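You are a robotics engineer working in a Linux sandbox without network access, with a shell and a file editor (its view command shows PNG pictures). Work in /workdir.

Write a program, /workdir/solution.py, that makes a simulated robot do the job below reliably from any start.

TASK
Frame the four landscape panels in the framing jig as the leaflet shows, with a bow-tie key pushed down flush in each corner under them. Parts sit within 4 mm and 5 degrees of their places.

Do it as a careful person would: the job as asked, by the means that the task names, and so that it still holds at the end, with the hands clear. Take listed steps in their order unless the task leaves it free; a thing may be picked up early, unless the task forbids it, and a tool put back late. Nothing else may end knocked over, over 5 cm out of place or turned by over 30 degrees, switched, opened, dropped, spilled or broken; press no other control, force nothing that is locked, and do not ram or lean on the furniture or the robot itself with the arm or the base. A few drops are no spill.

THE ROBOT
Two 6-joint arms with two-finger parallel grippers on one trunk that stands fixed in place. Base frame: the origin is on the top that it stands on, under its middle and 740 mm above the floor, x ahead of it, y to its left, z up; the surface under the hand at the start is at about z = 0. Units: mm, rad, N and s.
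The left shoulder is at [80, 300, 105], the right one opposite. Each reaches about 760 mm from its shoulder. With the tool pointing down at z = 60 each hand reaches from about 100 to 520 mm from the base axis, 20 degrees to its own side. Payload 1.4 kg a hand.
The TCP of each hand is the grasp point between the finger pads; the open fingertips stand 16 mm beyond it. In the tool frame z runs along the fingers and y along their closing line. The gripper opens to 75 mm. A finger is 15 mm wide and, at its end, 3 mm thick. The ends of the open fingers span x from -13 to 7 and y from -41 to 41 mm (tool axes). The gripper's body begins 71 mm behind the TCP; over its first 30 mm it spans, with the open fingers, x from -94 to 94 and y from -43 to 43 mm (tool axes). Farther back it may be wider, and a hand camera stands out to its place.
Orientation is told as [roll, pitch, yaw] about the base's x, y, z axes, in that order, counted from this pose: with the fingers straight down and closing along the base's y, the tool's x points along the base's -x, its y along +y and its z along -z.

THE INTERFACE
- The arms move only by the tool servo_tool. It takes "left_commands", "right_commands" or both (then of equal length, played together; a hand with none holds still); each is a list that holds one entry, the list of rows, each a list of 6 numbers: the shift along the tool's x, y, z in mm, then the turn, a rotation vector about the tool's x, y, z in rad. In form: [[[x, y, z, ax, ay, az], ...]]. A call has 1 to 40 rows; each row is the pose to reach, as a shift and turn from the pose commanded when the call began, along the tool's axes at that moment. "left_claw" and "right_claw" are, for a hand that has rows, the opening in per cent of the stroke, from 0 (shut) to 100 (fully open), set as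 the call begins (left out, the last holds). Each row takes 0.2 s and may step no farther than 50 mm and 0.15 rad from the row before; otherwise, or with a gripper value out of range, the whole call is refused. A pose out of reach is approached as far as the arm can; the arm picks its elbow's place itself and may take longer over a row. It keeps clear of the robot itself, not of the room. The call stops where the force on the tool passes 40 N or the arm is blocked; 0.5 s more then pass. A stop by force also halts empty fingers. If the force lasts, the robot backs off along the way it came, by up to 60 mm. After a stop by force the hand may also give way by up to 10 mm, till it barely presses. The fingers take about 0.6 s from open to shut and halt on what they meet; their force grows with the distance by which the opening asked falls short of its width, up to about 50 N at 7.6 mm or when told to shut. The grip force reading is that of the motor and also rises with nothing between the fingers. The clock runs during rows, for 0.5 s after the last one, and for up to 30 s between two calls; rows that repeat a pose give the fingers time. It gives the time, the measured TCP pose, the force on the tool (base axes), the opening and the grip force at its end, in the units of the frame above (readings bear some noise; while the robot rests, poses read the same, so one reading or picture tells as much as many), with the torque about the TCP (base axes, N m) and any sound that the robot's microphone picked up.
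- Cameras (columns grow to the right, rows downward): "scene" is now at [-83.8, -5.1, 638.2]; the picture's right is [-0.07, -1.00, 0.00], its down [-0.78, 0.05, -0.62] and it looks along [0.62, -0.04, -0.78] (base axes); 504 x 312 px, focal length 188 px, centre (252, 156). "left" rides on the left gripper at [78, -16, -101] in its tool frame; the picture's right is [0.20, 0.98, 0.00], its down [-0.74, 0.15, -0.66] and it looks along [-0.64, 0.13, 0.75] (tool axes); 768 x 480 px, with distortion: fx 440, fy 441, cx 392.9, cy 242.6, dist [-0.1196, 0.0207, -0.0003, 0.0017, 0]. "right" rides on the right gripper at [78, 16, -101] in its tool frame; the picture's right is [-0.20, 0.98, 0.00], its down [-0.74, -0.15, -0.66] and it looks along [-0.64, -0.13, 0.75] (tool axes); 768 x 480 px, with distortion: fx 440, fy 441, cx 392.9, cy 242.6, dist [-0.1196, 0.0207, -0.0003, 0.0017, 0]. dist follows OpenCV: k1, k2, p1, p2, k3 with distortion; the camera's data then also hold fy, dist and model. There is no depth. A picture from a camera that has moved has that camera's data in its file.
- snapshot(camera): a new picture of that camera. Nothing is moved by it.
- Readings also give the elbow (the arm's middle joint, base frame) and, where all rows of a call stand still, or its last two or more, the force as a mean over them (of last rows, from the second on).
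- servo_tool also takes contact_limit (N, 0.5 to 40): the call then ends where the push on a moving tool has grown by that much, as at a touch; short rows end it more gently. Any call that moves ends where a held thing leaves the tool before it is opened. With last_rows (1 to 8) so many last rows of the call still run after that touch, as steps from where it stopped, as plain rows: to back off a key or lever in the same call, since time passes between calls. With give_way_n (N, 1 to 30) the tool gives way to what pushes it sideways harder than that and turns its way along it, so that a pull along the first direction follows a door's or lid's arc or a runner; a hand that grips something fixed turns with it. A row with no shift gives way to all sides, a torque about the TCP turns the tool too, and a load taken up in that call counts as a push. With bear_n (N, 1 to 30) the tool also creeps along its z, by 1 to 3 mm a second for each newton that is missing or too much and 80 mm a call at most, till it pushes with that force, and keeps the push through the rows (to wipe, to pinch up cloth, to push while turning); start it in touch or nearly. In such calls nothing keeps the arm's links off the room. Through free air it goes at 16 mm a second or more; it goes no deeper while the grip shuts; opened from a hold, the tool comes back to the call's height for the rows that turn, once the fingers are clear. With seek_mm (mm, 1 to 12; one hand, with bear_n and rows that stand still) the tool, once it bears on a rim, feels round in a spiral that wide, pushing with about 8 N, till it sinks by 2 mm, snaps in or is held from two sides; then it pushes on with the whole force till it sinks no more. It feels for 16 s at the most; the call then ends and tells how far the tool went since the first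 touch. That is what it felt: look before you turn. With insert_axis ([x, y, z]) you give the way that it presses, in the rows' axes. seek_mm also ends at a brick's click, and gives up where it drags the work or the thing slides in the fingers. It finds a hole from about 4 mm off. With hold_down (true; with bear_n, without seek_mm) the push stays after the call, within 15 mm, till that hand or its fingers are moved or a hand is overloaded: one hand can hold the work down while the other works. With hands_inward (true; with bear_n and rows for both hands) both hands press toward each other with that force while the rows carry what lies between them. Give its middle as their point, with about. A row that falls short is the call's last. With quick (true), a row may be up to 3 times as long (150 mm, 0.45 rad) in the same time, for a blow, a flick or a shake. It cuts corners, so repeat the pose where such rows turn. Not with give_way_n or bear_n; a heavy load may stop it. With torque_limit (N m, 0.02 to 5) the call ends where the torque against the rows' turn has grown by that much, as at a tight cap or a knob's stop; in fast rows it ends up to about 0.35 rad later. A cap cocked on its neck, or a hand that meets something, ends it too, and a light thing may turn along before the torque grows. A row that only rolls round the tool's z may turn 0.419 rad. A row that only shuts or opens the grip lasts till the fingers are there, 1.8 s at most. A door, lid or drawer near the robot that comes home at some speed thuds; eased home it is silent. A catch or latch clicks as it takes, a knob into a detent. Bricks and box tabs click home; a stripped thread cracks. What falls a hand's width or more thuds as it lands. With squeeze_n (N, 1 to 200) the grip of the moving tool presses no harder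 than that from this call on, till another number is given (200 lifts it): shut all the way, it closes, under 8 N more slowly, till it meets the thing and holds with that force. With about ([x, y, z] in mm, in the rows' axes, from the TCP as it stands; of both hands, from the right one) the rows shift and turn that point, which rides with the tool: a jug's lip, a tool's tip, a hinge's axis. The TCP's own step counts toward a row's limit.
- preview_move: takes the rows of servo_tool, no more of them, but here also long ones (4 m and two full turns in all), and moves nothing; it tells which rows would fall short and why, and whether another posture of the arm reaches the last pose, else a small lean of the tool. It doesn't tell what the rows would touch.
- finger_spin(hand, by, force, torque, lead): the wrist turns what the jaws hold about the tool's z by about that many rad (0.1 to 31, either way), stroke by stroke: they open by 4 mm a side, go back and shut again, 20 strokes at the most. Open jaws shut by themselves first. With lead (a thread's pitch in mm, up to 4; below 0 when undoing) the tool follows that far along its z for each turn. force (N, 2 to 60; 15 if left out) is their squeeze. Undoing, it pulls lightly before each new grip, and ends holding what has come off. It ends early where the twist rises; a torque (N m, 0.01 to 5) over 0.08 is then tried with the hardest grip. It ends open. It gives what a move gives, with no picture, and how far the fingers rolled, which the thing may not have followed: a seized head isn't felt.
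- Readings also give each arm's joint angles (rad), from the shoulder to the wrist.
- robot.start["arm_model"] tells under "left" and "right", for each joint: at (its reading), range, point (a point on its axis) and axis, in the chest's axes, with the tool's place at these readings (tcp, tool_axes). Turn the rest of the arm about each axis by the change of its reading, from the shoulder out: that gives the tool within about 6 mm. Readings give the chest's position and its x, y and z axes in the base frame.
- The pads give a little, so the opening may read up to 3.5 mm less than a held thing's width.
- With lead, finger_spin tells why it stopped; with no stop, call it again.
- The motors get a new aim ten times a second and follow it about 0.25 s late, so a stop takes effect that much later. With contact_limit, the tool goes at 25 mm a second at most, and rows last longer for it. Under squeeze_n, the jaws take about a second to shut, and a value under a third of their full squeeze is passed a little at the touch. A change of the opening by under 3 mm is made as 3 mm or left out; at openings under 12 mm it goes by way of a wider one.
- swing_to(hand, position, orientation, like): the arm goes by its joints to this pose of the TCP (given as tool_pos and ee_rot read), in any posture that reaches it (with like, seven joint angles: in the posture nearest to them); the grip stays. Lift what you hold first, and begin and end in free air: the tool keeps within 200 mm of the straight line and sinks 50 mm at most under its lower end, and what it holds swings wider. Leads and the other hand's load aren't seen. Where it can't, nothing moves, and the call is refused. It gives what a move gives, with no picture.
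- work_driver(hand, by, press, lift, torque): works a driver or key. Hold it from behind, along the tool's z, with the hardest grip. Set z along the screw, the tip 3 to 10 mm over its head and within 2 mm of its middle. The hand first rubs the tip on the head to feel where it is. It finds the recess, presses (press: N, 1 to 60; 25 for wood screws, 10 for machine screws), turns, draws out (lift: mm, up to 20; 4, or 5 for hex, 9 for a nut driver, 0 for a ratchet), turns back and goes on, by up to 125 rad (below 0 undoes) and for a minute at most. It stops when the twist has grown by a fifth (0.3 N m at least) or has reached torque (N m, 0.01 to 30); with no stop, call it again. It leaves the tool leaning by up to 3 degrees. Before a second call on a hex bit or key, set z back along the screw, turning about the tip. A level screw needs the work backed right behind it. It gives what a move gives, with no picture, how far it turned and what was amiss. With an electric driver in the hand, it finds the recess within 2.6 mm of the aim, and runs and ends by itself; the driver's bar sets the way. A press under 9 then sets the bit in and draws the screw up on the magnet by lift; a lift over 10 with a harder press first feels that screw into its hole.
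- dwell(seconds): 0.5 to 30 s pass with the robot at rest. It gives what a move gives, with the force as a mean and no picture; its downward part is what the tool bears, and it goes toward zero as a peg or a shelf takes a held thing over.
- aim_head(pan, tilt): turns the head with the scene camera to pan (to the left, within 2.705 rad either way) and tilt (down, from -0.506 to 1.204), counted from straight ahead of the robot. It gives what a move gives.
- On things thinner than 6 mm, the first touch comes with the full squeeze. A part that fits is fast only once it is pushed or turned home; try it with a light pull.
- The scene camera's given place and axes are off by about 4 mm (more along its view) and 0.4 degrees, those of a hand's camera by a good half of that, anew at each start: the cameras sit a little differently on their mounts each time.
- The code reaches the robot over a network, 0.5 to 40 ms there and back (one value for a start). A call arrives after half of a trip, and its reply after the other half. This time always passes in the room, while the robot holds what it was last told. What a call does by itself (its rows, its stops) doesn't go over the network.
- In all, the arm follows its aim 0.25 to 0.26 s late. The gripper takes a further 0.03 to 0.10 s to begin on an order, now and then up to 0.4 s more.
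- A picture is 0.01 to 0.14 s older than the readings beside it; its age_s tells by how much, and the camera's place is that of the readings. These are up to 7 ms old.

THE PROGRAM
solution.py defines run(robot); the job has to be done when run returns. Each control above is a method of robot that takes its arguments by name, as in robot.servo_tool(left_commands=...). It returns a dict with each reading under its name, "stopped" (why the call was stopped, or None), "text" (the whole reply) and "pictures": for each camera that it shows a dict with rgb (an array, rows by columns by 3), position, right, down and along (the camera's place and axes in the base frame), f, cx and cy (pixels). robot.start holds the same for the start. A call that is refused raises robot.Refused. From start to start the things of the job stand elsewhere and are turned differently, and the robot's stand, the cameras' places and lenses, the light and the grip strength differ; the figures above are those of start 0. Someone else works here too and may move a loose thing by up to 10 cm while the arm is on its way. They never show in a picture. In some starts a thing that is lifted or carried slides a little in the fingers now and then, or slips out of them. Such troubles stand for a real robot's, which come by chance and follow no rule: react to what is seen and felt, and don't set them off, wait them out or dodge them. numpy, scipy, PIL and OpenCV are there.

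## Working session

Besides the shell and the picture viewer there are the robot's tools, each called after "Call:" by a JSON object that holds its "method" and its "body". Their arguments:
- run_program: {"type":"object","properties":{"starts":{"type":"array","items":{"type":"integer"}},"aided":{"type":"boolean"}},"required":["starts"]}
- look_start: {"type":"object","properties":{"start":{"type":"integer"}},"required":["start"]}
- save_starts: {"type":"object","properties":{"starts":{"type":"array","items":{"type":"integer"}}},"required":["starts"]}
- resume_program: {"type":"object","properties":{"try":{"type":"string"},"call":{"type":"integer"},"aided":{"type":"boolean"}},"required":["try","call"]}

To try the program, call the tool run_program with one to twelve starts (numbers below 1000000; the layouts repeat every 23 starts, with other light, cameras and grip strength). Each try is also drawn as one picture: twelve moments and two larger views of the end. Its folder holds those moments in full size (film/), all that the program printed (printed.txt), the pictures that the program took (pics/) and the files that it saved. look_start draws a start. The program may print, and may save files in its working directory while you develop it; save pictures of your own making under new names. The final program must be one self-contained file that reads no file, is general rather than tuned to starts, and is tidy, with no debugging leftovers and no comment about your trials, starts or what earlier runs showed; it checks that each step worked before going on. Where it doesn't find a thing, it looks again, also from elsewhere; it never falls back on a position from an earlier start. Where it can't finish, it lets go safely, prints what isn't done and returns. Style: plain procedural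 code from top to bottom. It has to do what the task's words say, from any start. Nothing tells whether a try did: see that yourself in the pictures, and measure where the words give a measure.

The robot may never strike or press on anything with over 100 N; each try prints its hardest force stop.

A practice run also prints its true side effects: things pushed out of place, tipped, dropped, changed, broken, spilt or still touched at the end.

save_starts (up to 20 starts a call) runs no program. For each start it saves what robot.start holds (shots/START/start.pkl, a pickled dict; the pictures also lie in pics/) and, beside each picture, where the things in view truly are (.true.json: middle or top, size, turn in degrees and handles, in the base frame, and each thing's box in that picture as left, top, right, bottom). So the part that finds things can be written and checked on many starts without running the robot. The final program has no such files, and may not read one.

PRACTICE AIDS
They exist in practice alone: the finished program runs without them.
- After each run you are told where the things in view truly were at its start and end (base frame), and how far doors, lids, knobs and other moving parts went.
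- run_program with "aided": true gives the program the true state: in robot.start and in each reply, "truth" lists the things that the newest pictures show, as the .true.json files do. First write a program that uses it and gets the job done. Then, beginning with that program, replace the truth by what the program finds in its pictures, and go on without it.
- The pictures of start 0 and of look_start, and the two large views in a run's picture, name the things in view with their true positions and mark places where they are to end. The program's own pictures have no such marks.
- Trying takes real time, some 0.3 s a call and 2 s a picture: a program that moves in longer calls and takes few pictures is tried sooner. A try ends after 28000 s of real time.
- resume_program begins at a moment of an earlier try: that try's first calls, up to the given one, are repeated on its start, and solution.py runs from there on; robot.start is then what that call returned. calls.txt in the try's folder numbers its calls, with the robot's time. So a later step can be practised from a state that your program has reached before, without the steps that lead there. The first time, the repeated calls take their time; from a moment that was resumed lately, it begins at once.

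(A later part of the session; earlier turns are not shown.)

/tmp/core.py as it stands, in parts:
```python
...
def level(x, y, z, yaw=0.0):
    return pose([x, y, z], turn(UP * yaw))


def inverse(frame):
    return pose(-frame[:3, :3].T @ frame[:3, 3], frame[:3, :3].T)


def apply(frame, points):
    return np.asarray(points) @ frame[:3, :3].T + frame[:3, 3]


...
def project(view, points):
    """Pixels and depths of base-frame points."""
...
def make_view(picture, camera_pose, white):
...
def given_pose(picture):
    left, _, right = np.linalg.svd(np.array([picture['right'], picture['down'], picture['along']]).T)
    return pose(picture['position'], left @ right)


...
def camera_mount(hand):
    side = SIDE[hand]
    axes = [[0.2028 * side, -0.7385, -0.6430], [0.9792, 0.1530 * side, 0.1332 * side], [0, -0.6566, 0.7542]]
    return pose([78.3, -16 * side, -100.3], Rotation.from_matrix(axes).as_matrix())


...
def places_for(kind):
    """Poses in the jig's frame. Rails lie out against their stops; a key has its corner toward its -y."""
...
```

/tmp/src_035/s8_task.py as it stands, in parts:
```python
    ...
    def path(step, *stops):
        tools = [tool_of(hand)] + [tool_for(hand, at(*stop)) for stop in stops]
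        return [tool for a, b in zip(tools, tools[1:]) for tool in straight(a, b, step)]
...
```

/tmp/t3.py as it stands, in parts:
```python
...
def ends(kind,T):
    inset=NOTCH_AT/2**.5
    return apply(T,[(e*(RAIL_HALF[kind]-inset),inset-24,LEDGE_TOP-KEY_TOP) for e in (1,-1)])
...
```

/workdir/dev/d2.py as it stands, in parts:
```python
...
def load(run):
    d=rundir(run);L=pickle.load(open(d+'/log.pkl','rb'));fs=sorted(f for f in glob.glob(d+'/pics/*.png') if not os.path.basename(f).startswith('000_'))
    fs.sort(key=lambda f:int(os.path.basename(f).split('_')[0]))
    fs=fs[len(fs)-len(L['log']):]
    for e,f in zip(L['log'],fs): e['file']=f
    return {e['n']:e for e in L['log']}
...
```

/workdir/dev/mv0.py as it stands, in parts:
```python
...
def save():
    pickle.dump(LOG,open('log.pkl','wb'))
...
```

Call:
{"method": "run_program", "body": {"starts": [112,113,114,115,116,117,118,119,120,121,122,123]}}

```text
start 112: the program ran to its end; ended at 703 s after 409 calls; force stops 0; side effects: none; picture: runs/040_start112/film.png
truly, at the start (base frame, mm): framing jig middle [315.0, -150.0, 13.0], turned -90.0 degrees; long frame rail middle [315.0, 66.0, 27.0], turned 0.0 degrees; short frame rail middle [490.0, 265.0, 24.0], turned -111.0 degrees; bow-tie key middle [193.0, 160.0, 16.0], turned -100.0 degrees; bow-tie key middle [201.0, 199.0, 16.0], turned 141.0 degrees; long frame rail middle [306.0, -371.0, 27.0], turned 178.0 degrees; short frame rail middle [419.0, -528.0, 27.0], turned 88.0 degrees; bow-tie key middle [185.0, -622.0, 16.0], turned -116.0 degrees; green landscape panel middle [337.0, -516.0, 21.0], turned 175.0 degrees; yellow landscape panel middle [267.0, 210.0, 21.0], turned -1.0 degrees; orange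 landscape panel middle [254.0, -514.0, 21.0], turned 179.0 degrees; blue landscape panel middle [350.0, 210.0, 21.0], turned 3.0 degrees; moulding board middle [315.0, 180.0, 5.0], turned -90.0 degrees; framing leaflet middle [601.0, -331.0, 133.0], turned -92.0 degrees; picture board middle [302.0, -485.0, 5.0], turned -92.0 degrees; paint pail middle [778.0, 307.0, 88.0], turned 12.0 degrees
truly, at the end (base frame, mm): framing jig middle [315.0, -150.0, 13.0], turned -90.0 degrees; long frame rail middle [389.0, -151.0, 32.0], turned 90.0 degrees; short frame rail middle [314.0, -31.0, 32.0], turned -180.0 degrees; long frame rail middle [241.0, -150.0, 32.0], turned -90.0 degrees; short frame rail middle [314.0, -270.0, 32.0], turned 0.0 degrees; green landscape panel middle [316.0, -55.0, 44.0], turned -90.0 degrees; yellow landscape panel middle [315.0, -119.0, 44.0], turned -90.0 degrees; orange landscape panel middle [316.0, -182.0, 44.0], turned -90.0 degrees; blue landscape panel middle [316.0, -246.0, 44.0], turned -90.0 degrees; picture board middle [302.0, -485.0, 5.0], turned -92.0 degrees
truly, parts that move: titanium white pail handle turns from -126 (shut) to 126 (open) degrees: 126 at the start, 126 to 126 on the way, 126 at the end
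The frame is finished.

start 113: the program ran to its end; ended at 749 s after 429 calls; force stops 0; side effects: none; picture: runs/040_start113/film.png
truly, at the start (base frame, mm): framing jig middle [315.0, -150.0, 13.0], turned -90.0 degrees; long frame rail middle [315.0, 66.0, 27.0], turned 0.0 degrees; short frame rail middle [476.0, 213.0, 26.0], turned 118.0 degrees; bow-tie key middle [201.0, 113.0, 16.0], turned 13.0 degrees; bow-tie key middle [163.0, 291.0, 16.0], turned 174.0 degrees; long frame rail middle [325.0, -389.0, 27.0], turned 178.0 degrees; short frame rail middle [436.0, -547.0, 27.0], turned 88.0 degrees; bow-tie key middle [45.0, -551.0, 7.0], turned -7.0 degrees; green landscape panel middle [367.0, -552.0, 21.0], turned 179.0 degrees; yellow landscape panel middle [267.0, 210.0, 21.0], turned -1.0 degrees; orange landscape panel middle [277.0, -573.0, 21.0], turned -13.0 degrees; blue landscape panel middle [350.0, 210.0, 21.0], turned 3.0 degrees; moulding board middle [315.0, 180.0, 5.0], turned -90.0 degrees; framing leaflet middle [611.0, -280.0, 133.0], turned -91.0 degrees; picture board middle [320.0, -502.0, 5.0], turned -92.0 degrees; paint pail middle [778.0, 307.0, 88.0], turned 12.0 degrees
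truly, at the end (base frame, mm): framing jig middle [315.0, -150.0, 13.0], turned -90.0 degrees; long frame rail middle [390.0, -149.0, 32.0], turned 90.0 degrees; short frame rail middle [316.0, -30.0, 32.0], turned 180.0 degrees; long frame rail middle [241.0, -150.0, 32.0], turned -90.0 degrees; short frame rail middle [314.0, -270.0, 32.0], turned 0.0 degrees; green landscape panel middle [315.0, -54.0, 44.0], turned -90.0 degrees; yellow landscape panel middle [315.0, -118.0, 44.0], turned -90.0 degrees; orange landscape panel middle [315.0, -182.0, 44.0], turned -90.0 degrees; blue landscape panel middle [315.0, -245.0, 44.0], turned -90.0 degrees; picture board middle [320.0, -502.0, 5.0], turned -92.0 degrees
truly, parts that move: titanium white pail handle turns from -126 (shut) to 126 (open) degrees: 126 at the start, 126 to 126 on the way, 126 at the end
The frame is finished.

start 114: the program ran to its end; ended at 781 s after 448 calls; force stops 0; side effects: none; picture: runs/040_start114/film.png
truly, at the start (base frame, mm): framing jig middle [315.0, -100.0, 13.0], turned -90.0 degrees; long frame rail middle [315.0, 128.0, 27.0], turned 2.0 degrees; short frame rail middle [473.0, 292.0, 26.0], turned 129.0 degrees; bow-tie key middle [199.0, 180.0, 16.0], turned 155.0 degrees; bow-tie key middle [167.0, 259.0, 16.0], turned -144.0 degrees; long frame rail middle [315.0, -316.0, 27.0], turned -180.0 degrees; short frame rail middle [433.0, -470.0, 27.0], turned 90.0 degrees; bow-tie key middle [166.0, -431.0, 16.0], turned -25.0 degrees; bow-tie key middle [92.0, -497.0, 7.0], turned 61.0 degrees; green landscape panel middle [350.0, -460.0, 21.0], turned 177.0 degrees; yellow landscape panel middle [263.0, 271.0, 21.0], turned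 1.0 degrees; orange landscape panel middle [267.0, -460.0, 21.0], turned -179.0 degrees; blue landscape panel middle [346.0, 273.0, 21.0], turned 5.0 degrees; moulding board middle [312.0, 242.0, 5.0], turned -88.0 degrees; picture board middle [315.0, -430.0, 5.0], turned -90.0 degrees; paint pail middle [778.0, 357.0, 88.0], turned 12.0 degrees
truly, at the end (base frame, mm): framing jig middle [315.0, -100.0, 13.0], turned -90.0 degrees; long frame rail middle [389.0, -101.0, 32.0], turned 90.0 degrees; short frame rail middle [314.0, 19.0, 32.0], turned 180.0 degrees; long frame rail middle [240.0, -101.0, 32.0], turned -90.0 degrees; short frame rail middle [314.0, -220.0, 32.0], turned 0.0 degrees; green landscape panel middle [315.0, -6.0, 44.0], turned -90.0 degrees; yellow landscape panel middle [315.0, -69.0, 44.0], turned -90.0 degrees; orange landscape panel middle [315.0, -132.0, 44.0], turned -90.0 degrees; blue landscape panel middle [315.0, -196.0, 44.0], turned -90.0 degrees; picture board middle [315.0, -430.0, 5.0], turned -90.0 degrees
truly, parts that move: titanium white pail handle turns from -126 (shut) to 126 (open) degrees: 126 at the start, 126 to 126 on the way, 126 at the end
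The frame is finished.

start 115: the program ran to its end; ended at 812 s after 441 calls; force stops 0; side effects: none; picture: runs/040_start115/film.png
truly, at the start (base frame, mm): framing jig middle [287.0, -130.0, 13.0], turned 3.0 degrees; long frame rail middle [319.0, 79.0, 27.0], turned -2.0 degrees; short frame rail middle [470.0, 271.0, 27.0], turned -86.0 degrees; bow-tie key middle [187.0, 156.0, 16.0], turned 151.0 degrees; bow-tie key middle [162.0, 295.0, 13.0], turned -174.0 degrees; long frame rail middle [312.0, -390.0, 27.0], turned 178.0 degrees; short frame rail middle [426.0, -547.0, 27.0], turned 88.0 degrees; bow-tie key middle [119.0, -528.0, 7.0], turned -81.0 degrees; green landscape panel middle [343.0, -534.0, 21.0], turned 175.0 degrees; yellow landscape panel middle [276.0, 312.0, 21.0], turned 179.0 degrees; orange landscape panel middle [246.0, -591.0, 21.0], turned -5.0 degrees; blue landscape panel middle [360.0, 221.0, 21.0], turned 1.0 degrees; moulding board middle [323.0, 192.0, 5.0], turned -92.0 degrees; framing leaflet middle [628.0, -279.0, 133.0], turned -92.0 degrees; picture board middle [309.0, -504.0, 5.0], turned -92.0 degrees; paint pail middle [778.0, 307.0, 88.0], turned 12.0 degrees
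truly, at the end (base frame, mm): framing jig middle [287.0, -130.0, 13.0], turned 3.0 degrees; long frame rail middle [291.0, -204.0, 32.0], turned 3.0 degrees; short frame rail middle [167.0, -135.0, 32.0], turned -87.0 degrees; long frame rail middle [283.0, -56.0, 32.0], turned -177.0 degrees; short frame rail middle [407.0, -124.0, 32.0], turned 93.0 degrees; green landscape panel middle [192.0, -134.0, 44.0], turned 3.0 degrees; yellow landscape panel middle [255.0, -132.0, 44.0], turned 3.0 degrees; orange landscape panel middle [318.0, -128.0, 44.0], turned 3.0 degrees; blue landscape panel middle [382.0, -127.0, 44.0], turned 3.0 degrees; picture board middle [309.0, -504.0, 5.0], turned -92.0 degrees
truly, parts that move: titanium white pail handle turns from -126 (shut) to 126 (open) degrees: 126 at the start, 126 to 126 on the way, 126 at the end
The frame is finished.

start 116: the program ran to its end; ended at 1052 s after 554 calls; force stops 0; side effects: none; picture: runs/040_start116/film.png
truly, at the start (base frame, mm): framing jig middle [315.0, -150.0, 13.0], turned -90.0 degrees; long frame rail middle [322.0, 90.0, 27.0], turned 4.0 degrees; short frame rail middle [425.0, 276.0, 27.0], turned 94.0 degrees; bow-tie key middle [194.0, 175.0, 16.0], turned -96.0 degrees; bow-tie key middle [200.0, 304.0, 16.0], turned 65.0 degrees; long frame rail middle [317.0, -368.0, 27.0], turned 180.0 degrees; short frame rail middle [452.0, -562.0, 27.0], turned 86.0 degrees; bow-tie key middle [199.0, -488.0, 16.0], turned -25.0 degrees; bow-tie key middle [146.0, -533.0, 7.0], turned -74.0 degrees; green landscape panel middle [352.0, -513.0, 21.0], turned 177.0 degrees; yellow landscape panel middle [256.0, 272.0, 21.0], turned -178.0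 degrees; orange landscape panel middle [269.0, -512.0, 21.0], turned -179.0 degrees; blue landscape panel middle [347.0, 236.0, 21.0], turned 7.0 degrees; moulding board middle [314.0, 204.0, 5.0], turned -86.0 degrees; framing leaflet middle [621.0, -277.0, 133.0], turned -90.0 degrees; picture board middle [317.0, -482.0, 5.0], turned -90.0 degrees
truly, at the end (base frame, mm): framing jig middle [315.0, -150.0, 13.0], turned -90.0 degrees; long frame rail middle [389.0, -151.0, 32.0], turned 90.0 degrees; short frame rail middle [314.0, -30.0, 32.0], turned -180.0 degrees; long frame rail middle [241.0, -150.0, 32.0], turned -90.0 degrees; short frame rail middle [314.0, -270.0, 32.0], turned 0.0 degrees; bow-tie key middle [381.0, -263.0, 24.0], turned 42.0 degrees; green landscape panel middle [316.0, -54.0, 44.0], turned -90.0 degrees; yellow landscape panel middle [316.0, -118.0, 44.0], turned -90.0 degrees; orange landscape panel middle [315.0, -181.0, 44.0], turned -90.0 degrees; blue landscape panel middle [314.0, -245.0, 44.0], turned -91.0 degrees; picture board middle [317.0, -482.0, 5.0], turned -90.0 degrees
truly, parts that move: titanium white pail handle turns from -126 (shut) to 126 (open) degrees: 126 at the start, 126 to 126 on the way, 126 at the end
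the key part does not lie as it seemed to
the key part does not lie as it seemed to
there is no way to move the key part as it seems to lie
there is no way to move the key part as it seems to lie
The frame is finished.

start 117: the program ran to its end; ended at 920 s after 489 calls; force stops 0; side effects: none; picture: runs/040_start117/film.png
truly, at the start (base frame, mm): framing jig middle [315.0, -100.0, 13.0], turned -90.0 degrees; long frame rail middle [320.0, 138.0, 27.0], turned 5.0 degrees; short frame rail middle [423.0, 302.0, 27.0], turned 95.0 degrees; bow-tie key middle [173.0, 185.0, 16.0], turned -13.0 degrees; long frame rail middle [319.0, -325.0, 27.0], turned -178.0 degrees; short frame rail middle [442.0, -474.0, 27.0], turned 92.0 degrees; bow-tie key middle [274.0, -614.0, 7.0], turned -48.0 degrees; bow-tie key middle [173.0, -558.0, 16.0], turned 80.0 degrees; green landscape panel middle [359.0, -467.0, 21.0], turned 179.0 degrees; yellow landscape panel middle [259.0, 277.0, 21.0], turned 4.0 degrees; orange landscape panel middle [276.0, -470.0, 21.0], turned -177.0 degrees; blue landscape panel middle [342.0, 284.0, 21.0], turned 8.0 degrees; moulding board middle [309.0, 251.0, 5.0], turned -85.0 degrees; picture board middle [323.0, -439.0, 5.0], turned -88.0 degrees; framing leaflet middle [614.0, -243.0, 133.0], turned -88.0 degrees; paint pail middle [778.0, 357.0, 88.0], turned 12.0 degrees
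truly, at the end (base frame, mm): framing jig middle [315.0, -100.0, 13.0], turned -90.0 degrees; long frame rail middle [390.0, -100.0, 32.0], turned 90.0 degrees; short frame rail middle [315.0, 18.0, 32.0], turned -179.0 degrees; long frame rail middle [240.0, -101.0, 32.0], turned -90.0 degrees; short frame rail middle [314.0, -220.0, 32.0], turned 0.0 degrees; bow-tie key middle [382.0, -212.0, 24.0], turned 44.0 degrees; green landscape panel middle [315.0, -4.0, 44.0], turned -90.0 degrees; yellow landscape panel middle [315.0, -69.0, 44.0], turned -90.0 degrees; orange landscape panel middle [314.0, -132.0, 44.0], turned -90.0 degrees; blue landscape panel middle [315.0, -196.0, 44.0], turned -90.0 degrees; picture board middle [323.0, -439.0, 5.0], turned -88.0 degrees
truly, parts that move: titanium white pail handle turns from -126 (shut) to 126 (open) degrees: 126 at the start, 126 to 126 on the way, 126 at the end
the long part has slipped out of the hand
the yellow part has slipped out of the hand
The frame is finished.

start 118: the program ran to its end; ended at 682 s after 389 calls; force stops 0; side effects: none; picture: runs/040_start118/film.png
truly, at the start (base frame, mm): framing jig middle [315.0, -150.0, 13.0], turned -90.0 degrees; long frame rail middle [315.0, 66.0, 27.0], turned 0.0 degrees; short frame rail middle [433.0, 220.0, 27.0], turned 90.0 degrees; bow-tie key middle [124.0, -29.0, 7.0], turned 63.0 degrees; bow-tie key middle [254.0, 356.0, 7.0], turned 0.0 degrees; long frame rail middle [315.0, -366.0, 27.0], turned 180.0 degrees; short frame rail middle [444.0, -585.0, 27.0], turned 79.0 degrees; bow-tie key middle [316.0, -615.0, 16.0], turned 42.0 degrees; bow-tie key middle [166.0, -590.0, 16.0], turned 126.0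 degrees; green landscape panel middle [350.0, -510.0, 21.0], turned 177.0 degrees; yellow landscape panel middle [267.0, 210.0, 21.0], turned -1.0 degrees; orange landscape panel middle [222.0, -480.0, 21.0], turned -41.0 degrees; blue landscape panel middle [350.0, 210.0, 21.0], turned 3.0 degrees; moulding board middle [315.0, 180.0, 5.0], turned -90.0 degrees; framing leaflet middle [613.0, -330.0, 133.0], turned -87.0 degrees; picture board middle [315.0, -480.0, 5.0], turned -90.0 degrees
truly, at the end (base frame, mm): framing jig middle [315.0, -150.0, 13.0], turned -90.0 degrees; long frame rail middle [389.0, -149.0, 32.0], turned 90.0 degrees; short frame rail middle [314.0, -30.0, 32.0], turned 180.0 degrees; bow-tie key middle [247.0, -37.0, 24.0], turned 45.0 degrees; long frame rail middle [241.0, -149.0, 32.0], turned -90.0 degrees; short frame rail middle [314.0, -269.0, 32.0], turned 0.0 degrees; bow-tie key middle [382.0, -262.0, 24.0], turned 45.0 degrees; bow-tie key middle [247.0, -262.0, 24.0], turned -49.0 degrees; green landscape panel middle [316.0, -54.0, 44.0], turned -90.0 degrees; yellow landscape panel middle [316.0, -118.0, 44.0], turned -90.0 degrees; orange landscape panel middle [316.0, -181.0, 44.0], turned -90.0 degrees; blue landscape panel middle [314.0, -245.0, 44.0], turned -90.0 degrees; picture board middle [315.0, -480.0, 5.0], turned -90.0 degrees
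truly, parts that move: titanium white pail handle turns from -126 (shut) to 126 (open) degrees: 126 at the start, 126 to 126 on the way, 126 at the end
The frame is finished.

start 119: the program ran to its end; ended at 727 s after 428 calls; force stops 0; side effects: none; picture: runs/040_start119/film.png
truly, at the start (base frame, mm): framing jig middle [315.0, -150.0, 13.0], turned -90.0 degrees; long frame rail middle [305.0, 82.0, 27.0], turned 3.0 degrees; short frame rail middle [414.0, 242.0, 27.0], turned 93.0 degrees; bow-tie key middle [100.0, -14.0, 7.0], turned -168.0 degrees; bow-tie key middle [180.0, 328.0, 16.0], turned 59.0 degrees; long frame rail middle [319.0, -364.0, 27.0], turned 179.0 degrees; short frame rail middle [433.0, -521.0, 27.0], turned 89.0 degrees; bow-tie key middle [167.0, -438.0, 16.0], turned 103.0 degrees; bow-tie key middle [114.0, -577.0, 7.0], turned 33.0 degrees; green landscape panel middle [350.0, -509.0, 21.0], turned 176.0 degrees; yellow landscape panel middle [249.0, 223.0, 21.0], turned 2.0 degrees; orange landscape panel middle [267.0, -507.0, 21.0], turned 180.0 degrees; blue landscape panel middle [332.0, 228.0, 21.0], turned 6.0 degrees; moulding board middle [299.0, 196.0, 5.0], turned -87.0 degrees; picture board middle [316.0, -478.0, 5.0], turned -91.0 degrees; paint pail lid middle [778.0, 307.0, 171.0], turned 12.0 degrees
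truly, at the end (base frame, mm): framing jig middle [315.0, -150.0, 13.0], turned -90.0 degrees; long frame rail middle [389.0, -150.0, 32.0], turned 90.0 degrees; short frame rail middle [314.0, -31.0, 32.0], turned -180.0 degrees; bow-tie key middle [248.0, -263.0, 24.0], turned -45.0 degrees; long frame rail middle [241.0, -151.0, 32.0], turned -90.0 degrees; short frame rail middle [314.0, -270.0, 32.0], turned 0.0 degrees; green landscape panel middle [315.0, -55.0, 44.0], turned -90.0 degrees; yellow landscape panel middle [315.0, -119.0, 44.0], turned -90.0 degrees; orange landscape panel middle [314.0, -183.0, 44.0], turned -90.0 degrees; blue landscape panel middle [314.0, -245.0, 44.0], turned -90.0 degrees; picture board middle [316.0, -478.0, 5.0], turned -91.0 degrees
truly, parts that move: titanium white pail handle turns from -126 (shut) to 126 (open) degrees: 126 at the start, 126 to 126 on the way, 126 at the end
The frame is finished.

start 120: the program ran to its end; ended at 741 s after 424 calls; force stops 0; side effects: none; picture: runs/040_start120/film.png
truly, at the start (base frame, mm): framing jig middle [315.0, -150.0, 13.0], turned -90.0 degrees; long frame rail middle [297.0, 88.0, 27.0], turned -1.0 degrees; short frame rail middle [417.0, 240.0, 27.0], turned 89.0 degrees; bow-tie key middle [191.0, 159.0, 16.0], turned 33.0 degrees; bow-tie key middle [217.0, 333.0, 16.0], turned 168.0 degrees; long frame rail middle [303.0, -386.0, 27.0], turned 176.0 degrees; short frame rail middle [410.0, -547.0, 27.0], turned 86.0 degrees; bow-tie key middle [153.0, -468.0, 16.0], turned -3.0 degrees; bow-tie key middle [151.0, -549.0, 16.0], turned 19.0 degrees; green landscape panel middle [328.0, -532.0, 21.0], turned 173.0 degrees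; yellow landscape panel middle [251.0, 233.0, 21.0], turned -2.0 degrees; orange landscape panel middle [214.0, -608.0, 21.0], turned -9.0 degrees; blue landscape panel middle [333.0, 265.0, 21.0], turned -7.0 degrees; moulding board middle [299.0, 202.0, 5.0], turned -91.0 degrees; framing leaflet middle [629.0, -293.0, 133.0], turned -88.0 degrees; picture board middle [295.0, -500.0, 5.0], turned -94.0 degrees
truly, at the end (base frame, mm): framing jig middle [315.0, -150.0, 13.0], turned -90.0 degrees; long frame rail middle [389.0, -150.0, 32.0], turned 90.0 degrees; short frame rail middle [314.0, -30.0, 32.0], turned -180.0 degrees; bow-tie key middle [247.0, -37.0, 24.0], turned 45.0 degrees; long frame rail middle [240.0, -149.0, 32.0], turned -90.0 degrees; short frame rail middle [314.0, -269.0, 32.0], turned 0.0 degrees; bow-tie key middle [247.0, -262.0, 24.0], turned 132.0 degrees; bow-tie key middle [382.0, -262.0, 24.0], turned 44.0 degrees; green landscape panel middle [315.0, -54.0, 44.0], turned -90.0 degrees; yellow landscape panel middle [315.0, -117.0, 44.0], turned -90.0 degrees; orange landscape panel middle [315.0, -181.0, 44.0], turned -90.0 degrees; blue landscape panel middle [314.0, -245.0, 44.0], turned -90.0 degrees; picture board middle [295.0, -500.0, 5.0], turned -94.0 degrees
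truly, parts that move: titanium white pail handle turns from -126 (shut) to 126 (open) degrees: 126 at the start, 126 to 126 on the way, 126 at the end
The frame is finished.

start 121: the program ran to its end; ended at 857 s after 475 calls; force stops 0; side effects: none; picture: runs/040_start121/film.png
truly, at the start (base frame, mm): framing jig middle [315.0, -150.0, 13.0], turned -90.0 degrees; long frame rail middle [315.0, 66.0, 27.0], turned 0.0 degrees; short frame rail middle [424.0, 253.0, 27.0], turned -90.0 degrees; bow-tie key middle [131.0, -39.0, 7.0], turned 109.0 degrees; bow-tie key middle [169.0, 305.0, 16.0], turned 138.0 degrees; long frame rail middle [322.0, -377.0, 27.0], turned 178.0 degrees; short frame rail middle [454.0, -529.0, 27.0], turned 88.0 degrees; bow-tie key middle [141.0, -625.0, 7.0], turned -15.0 degrees; green landscape panel middle [351.0, -522.0, 21.0], turned 175.0 degrees; yellow landscape panel middle [250.0, 241.0, 21.0], turned -179.0 degrees; orange landscape panel middle [274.0, -555.0, 21.0], turned 2.0 degrees; blue landscape panel middle [350.0, 210.0, 21.0], turned 3.0 degrees; moulding board middle [315.0, 180.0, 5.0], turned -90.0 degrees; framing leaflet middle [606.0, -303.0, 133.0], turned -92.0 degrees; picture board middle [317.0, -491.0, 5.0], turned -92.0 degrees; paint pail middle [778.0, 307.0, 88.0], turned 12.0 degrees
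truly, at the end (base frame, mm): framing jig middle [315.0, -150.0, 13.0], turned -90.0 degrees; long frame rail middle [389.0, -151.0, 32.0], turned 90.0 degrees; short frame rail middle [315.0, -31.0, 32.0], turned -180.0 degrees; long frame rail middle [241.0, -151.0, 32.0], turned -90.0 degrees; short frame rail middle [316.0, -270.0, 32.0], turned 0.0 degrees; green landscape panel middle [314.0, -56.0, 44.0], turned -90.0 degrees; yellow landscape panel middle [315.0, -120.0, 44.0], turned -90.0 degrees; orange landscape panel middle [314.0, -182.0, 44.0], turned -90.0 degrees; blue landscape panel middle [315.0, -245.0, 44.0], turned -90.0 degrees; picture board middle [317.0, -491.0, 5.0], turned -92.0 degrees
truly, parts that move: titanium white pail handle turns from -126 (shut) to 126 (open) degrees: 126 at the start, 126 to 126 on the way, 126 at the end
the short part has slipped out of the hand
the blue part has slipped out of the hand
The frame is finished.

start 122: the program ran to its end; ended at 1064 s after 559 calls; force stops 0; side effects: none; picture: runs/040_start122/film.png
truly, at the start (base frame, mm): framing jig middle [315.0, -100.0, 13.0], turned -90.0 degrees; long frame rail middle [324.0, 118.0, 27.0], turned 4.0 degrees; short frame rail middle [432.0, 279.0, 27.0], turned 94.0 degrees; bow-tie key middle [132.0, 40.0, 7.0], turned -54.0 degrees; bow-tie key middle [187.0, 344.0, 16.0], turned -90.0 degrees; long frame rail middle [318.0, -323.0, 27.0], turned -177.0 degrees; short frame rail middle [443.0, -471.0, 27.0], turned 93.0 degrees; bow-tie key middle [346.0, -588.0, 13.0], turned 114.0 degrees; bow-tie key middle [143.0, -509.0, 7.0], turned 95.0 degrees; green landscape panel middle [363.0, -446.0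, 21.0], turned 170.0 degrees; yellow landscape panel middle [267.0, 259.0, 21.0], turned 3.0 degrees; orange landscape panel middle [276.0, -469.0, 21.0], turned -176.0 degrees; blue landscape panel middle [350.0, 264.0, 21.0], turned 7.0 degrees; moulding board middle [317.0, 232.0, 5.0], turned -86.0 degrees; picture board middle [323.0, -437.0, 5.0], turned -87.0 degrees; paint pail middle [778.0, 357.0, 88.0], turned 12.0 degrees
truly, at the end (base frame, mm): framing jig middle [344.0, -91.0, 13.0], turned -90.0 degrees; long frame rail middle [418.0, -90.0, 32.0], turned 90.0 degrees; short frame rail middle [343.0, 29.0, 32.0], turned -180.0 degrees; bow-tie key middle [276.0, 21.0, 24.0], turned 48.0 degrees; bow-tie key middle [277.0, -203.0, 24.0], turned 135.0 degrees; long frame rail middle [270.0, -91.0, 32.0], turned -90.0 degrees; short frame rail middle [344.0, -210.0, 32.0], turned 0.0 degrees; bow-tie key middle [411.0, -203.0, 24.0], turned 46.0 degrees; green landscape panel middle [344.0, 5.0, 44.0], turned -90.0 degrees; yellow landscape panel middle [344.0, -58.0, 44.0], turned -90.0 degrees; orange landscape panel middle [343.0, -122.0, 44.0], turned -90.0 degrees; blue landscape panel middle [345.0, -186.0, 44.0], turned -90.0 degrees; picture board middle [323.0, -437.0, 5.0], turned -87.0 degrees
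truly, parts that move: titanium white pail handle turns from -126 (shut) to 126 (open) degrees: 126 at the start, 126 to 126 on the way, 126 at the end
the jig does not show where it was
the short part has slipped out of the hand
The frame is finished.

start 123: the program ran to its end; ended at 728 s after 411 calls; force stops 0; side effects: none; picture: runs/040_start123/film.png
truly, at the start (base frame, mm): framing jig middle [315.0, -150.0, 13.0], turned -90.0 degrees; long frame rail middle [310.0, 88.0, 27.0], turned -2.0 degrees; short frame rail middle [487.0, 279.0, 25.0], turned -62.0 degrees; bow-tie key middle [164.0, 15.0, 7.0], turned 148.0 degrees; bow-tie key middle [212.0, 305.0, 16.0], turned -149.0 degrees; long frame rail middle [315.0, -366.0, 27.0], turned 180.0 degrees; short frame rail middle [492.0, -553.0, 25.0], turned -3.0 degrees; bow-tie key middle [161.0, -463.0, 16.0], turned 33.0 degrees; bow-tie key middle [119.0, -597.0, 7.0], turned -11.0 degrees; green landscape panel middle [350.0, -510.0, 21.0], turned 177.0 degrees; yellow landscape panel middle [267.0, 234.0, 21.0], turned -3.0 degrees; orange landscape panel middle [248.0, -628.0, 21.0], turned 165.0 degrees; blue landscape panel middle [350.0, 231.0, 21.0], turned 1.0 degrees; moulding board middle [314.0, 202.0, 5.0], turned -92.0 degrees; framing leaflet middle [627.0, -292.0, 133.0], turned -91.0 degrees; picture board middle [315.0, -480.0, 5.0], turned -90.0 degrees
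truly, at the end (base frame, mm): framing jig middle [315.0, -150.0, 13.0], turned -90.0 degrees; long frame rail middle [389.0, -149.0, 32.0], turned 90.0 degrees; short frame rail middle [314.0, -30.0, 32.0], turned -180.0 degrees; long frame rail middle [240.0, -149.0, 32.0], turned -90.0 degrees; short frame rail middle [314.0, -269.0, 32.0], turned 0.0 degrees; bow-tie key middle [247.0, -262.0, 24.0], turned 132.0 degrees; bow-tie key middle [382.0, -262.0, 24.0], turned 46.0 degrees; green landscape panel middle [315.0, -53.0, 44.0], turned -90.0 degrees; yellow landscape panel middle [314.0, -118.0, 44.0], turned -90.0 degrees; orange landscape panel middle [314.0, -181.0, 44.0], turned -90.0 degrees; blue landscape panel middle [315.0, -244.0, 44.0], turned -90.0 degrees; picture board middle [315.0, -480.0, 5.0], turned -90.0 degrees
truly, parts that move: titanium white pail handle turns from -126 (shut) to 126 (open) degrees: 126 at the start, 126 to 126 on the way, 126 at the end
The frame is finished.
```

```bash
cd /workdir && cat > /tmp/t6.py <<'E'
import json,glob,os
exec(open('/tmp/core.py').read())
J={112:(315,-150,-90),113:(315,-150,-90),114:(315,-100,-90),115:(287,-130,3),116:(315,-150,-90),117:(315,-100,-90),118:(315,-150,-90),119:(315,-150,-90),120:(315,-150,-90),121:(315,-150,-90),122:(344,-91,-90),123:(315,-150,-90)}
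S=200
for half,runs in enumerate((list(J)[:6],list(J)[6:])):
  im=Image.new('RGB',(8*S,6*S))
  for r,s in enumerate(runs):
    fs=sorted(glob.glob('runs/040_start%d/pics/*_[lr]*.png'%s),key=lambda f:int(os.path.basename(f).split('_')[0]))
    info=[]
    for f in fs:
        j=json.load(open(f[:-4]+'.json')); hand='left' if 'left' in os.path.basename(f) else 'right'
        cam=given_pose(j); info.append((f,j,apply(cam@inverse(camera_mount(hand)),[0,0,15])))
    jig_=level(J[s][0],J[s][1],0,np.radians(J[s][2]))
    for c,pl in enumerate(places_for('key')):
        p=apply(jig_@pl,[0,0,15])
        near=[i for i,(f,j,t) in enumerate(info) if np.linalg.norm((t-p)[:2])<30 and t[2]<52]
        if not near: print(s,c,'none'); continue
        for k,i in enumerate((near[-1],near[-1]+1)):
            f,j,t=info[i]; pic=Image.open(f).convert('RGB')
            view=make_view(dict(j,rgb=np.array(pic)),given_pose(j),np.ones(3)*200)
            u=project(view,(p+(info[near[-1]][2]-p))[None])[0][0]; h=75 if k==0 else 60
            tile=pic.crop((int(u[0]-h),int(u[1]-h),int(u[0]+h),int(u[1]+h))).resize((S,S),Image.BICUBIC).point(lambda v:int(255*(v/255)**0.65)).rotate(180)
            ImageDraw.Draw(tile).text((3,3),'%d %s'%(s,os.path.basename(f)[:-4]),fill='cyan'); im.paste(tile,((2*c+k)*S,r*S))
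  im.save('pics/k%d.png'%half)
im=Image.new('RGB',(4*400,3*330))
for i,s in enumerate(J):
    t=Image.open(sorted(glob.glob('runs/040_start%d/film/*.png'%s))[-1]).convert('RGB'); w,h=t.size
    t=t.crop((int(w*.3),int(h*.25),int(w*.74),int(h*.83))).resize((400,330),Image.BICUBIC); ImageDraw.Draw(t).text((3,3),str(s),fill='red'); im.paste(t,(i%4*400,i//4*330))
im.save('pics/ends.png')
E
timeout 200 python3 /tmp/t6.py; cmp solution.py runs/040_start112/solution.py && echo same
```

```text
same
```

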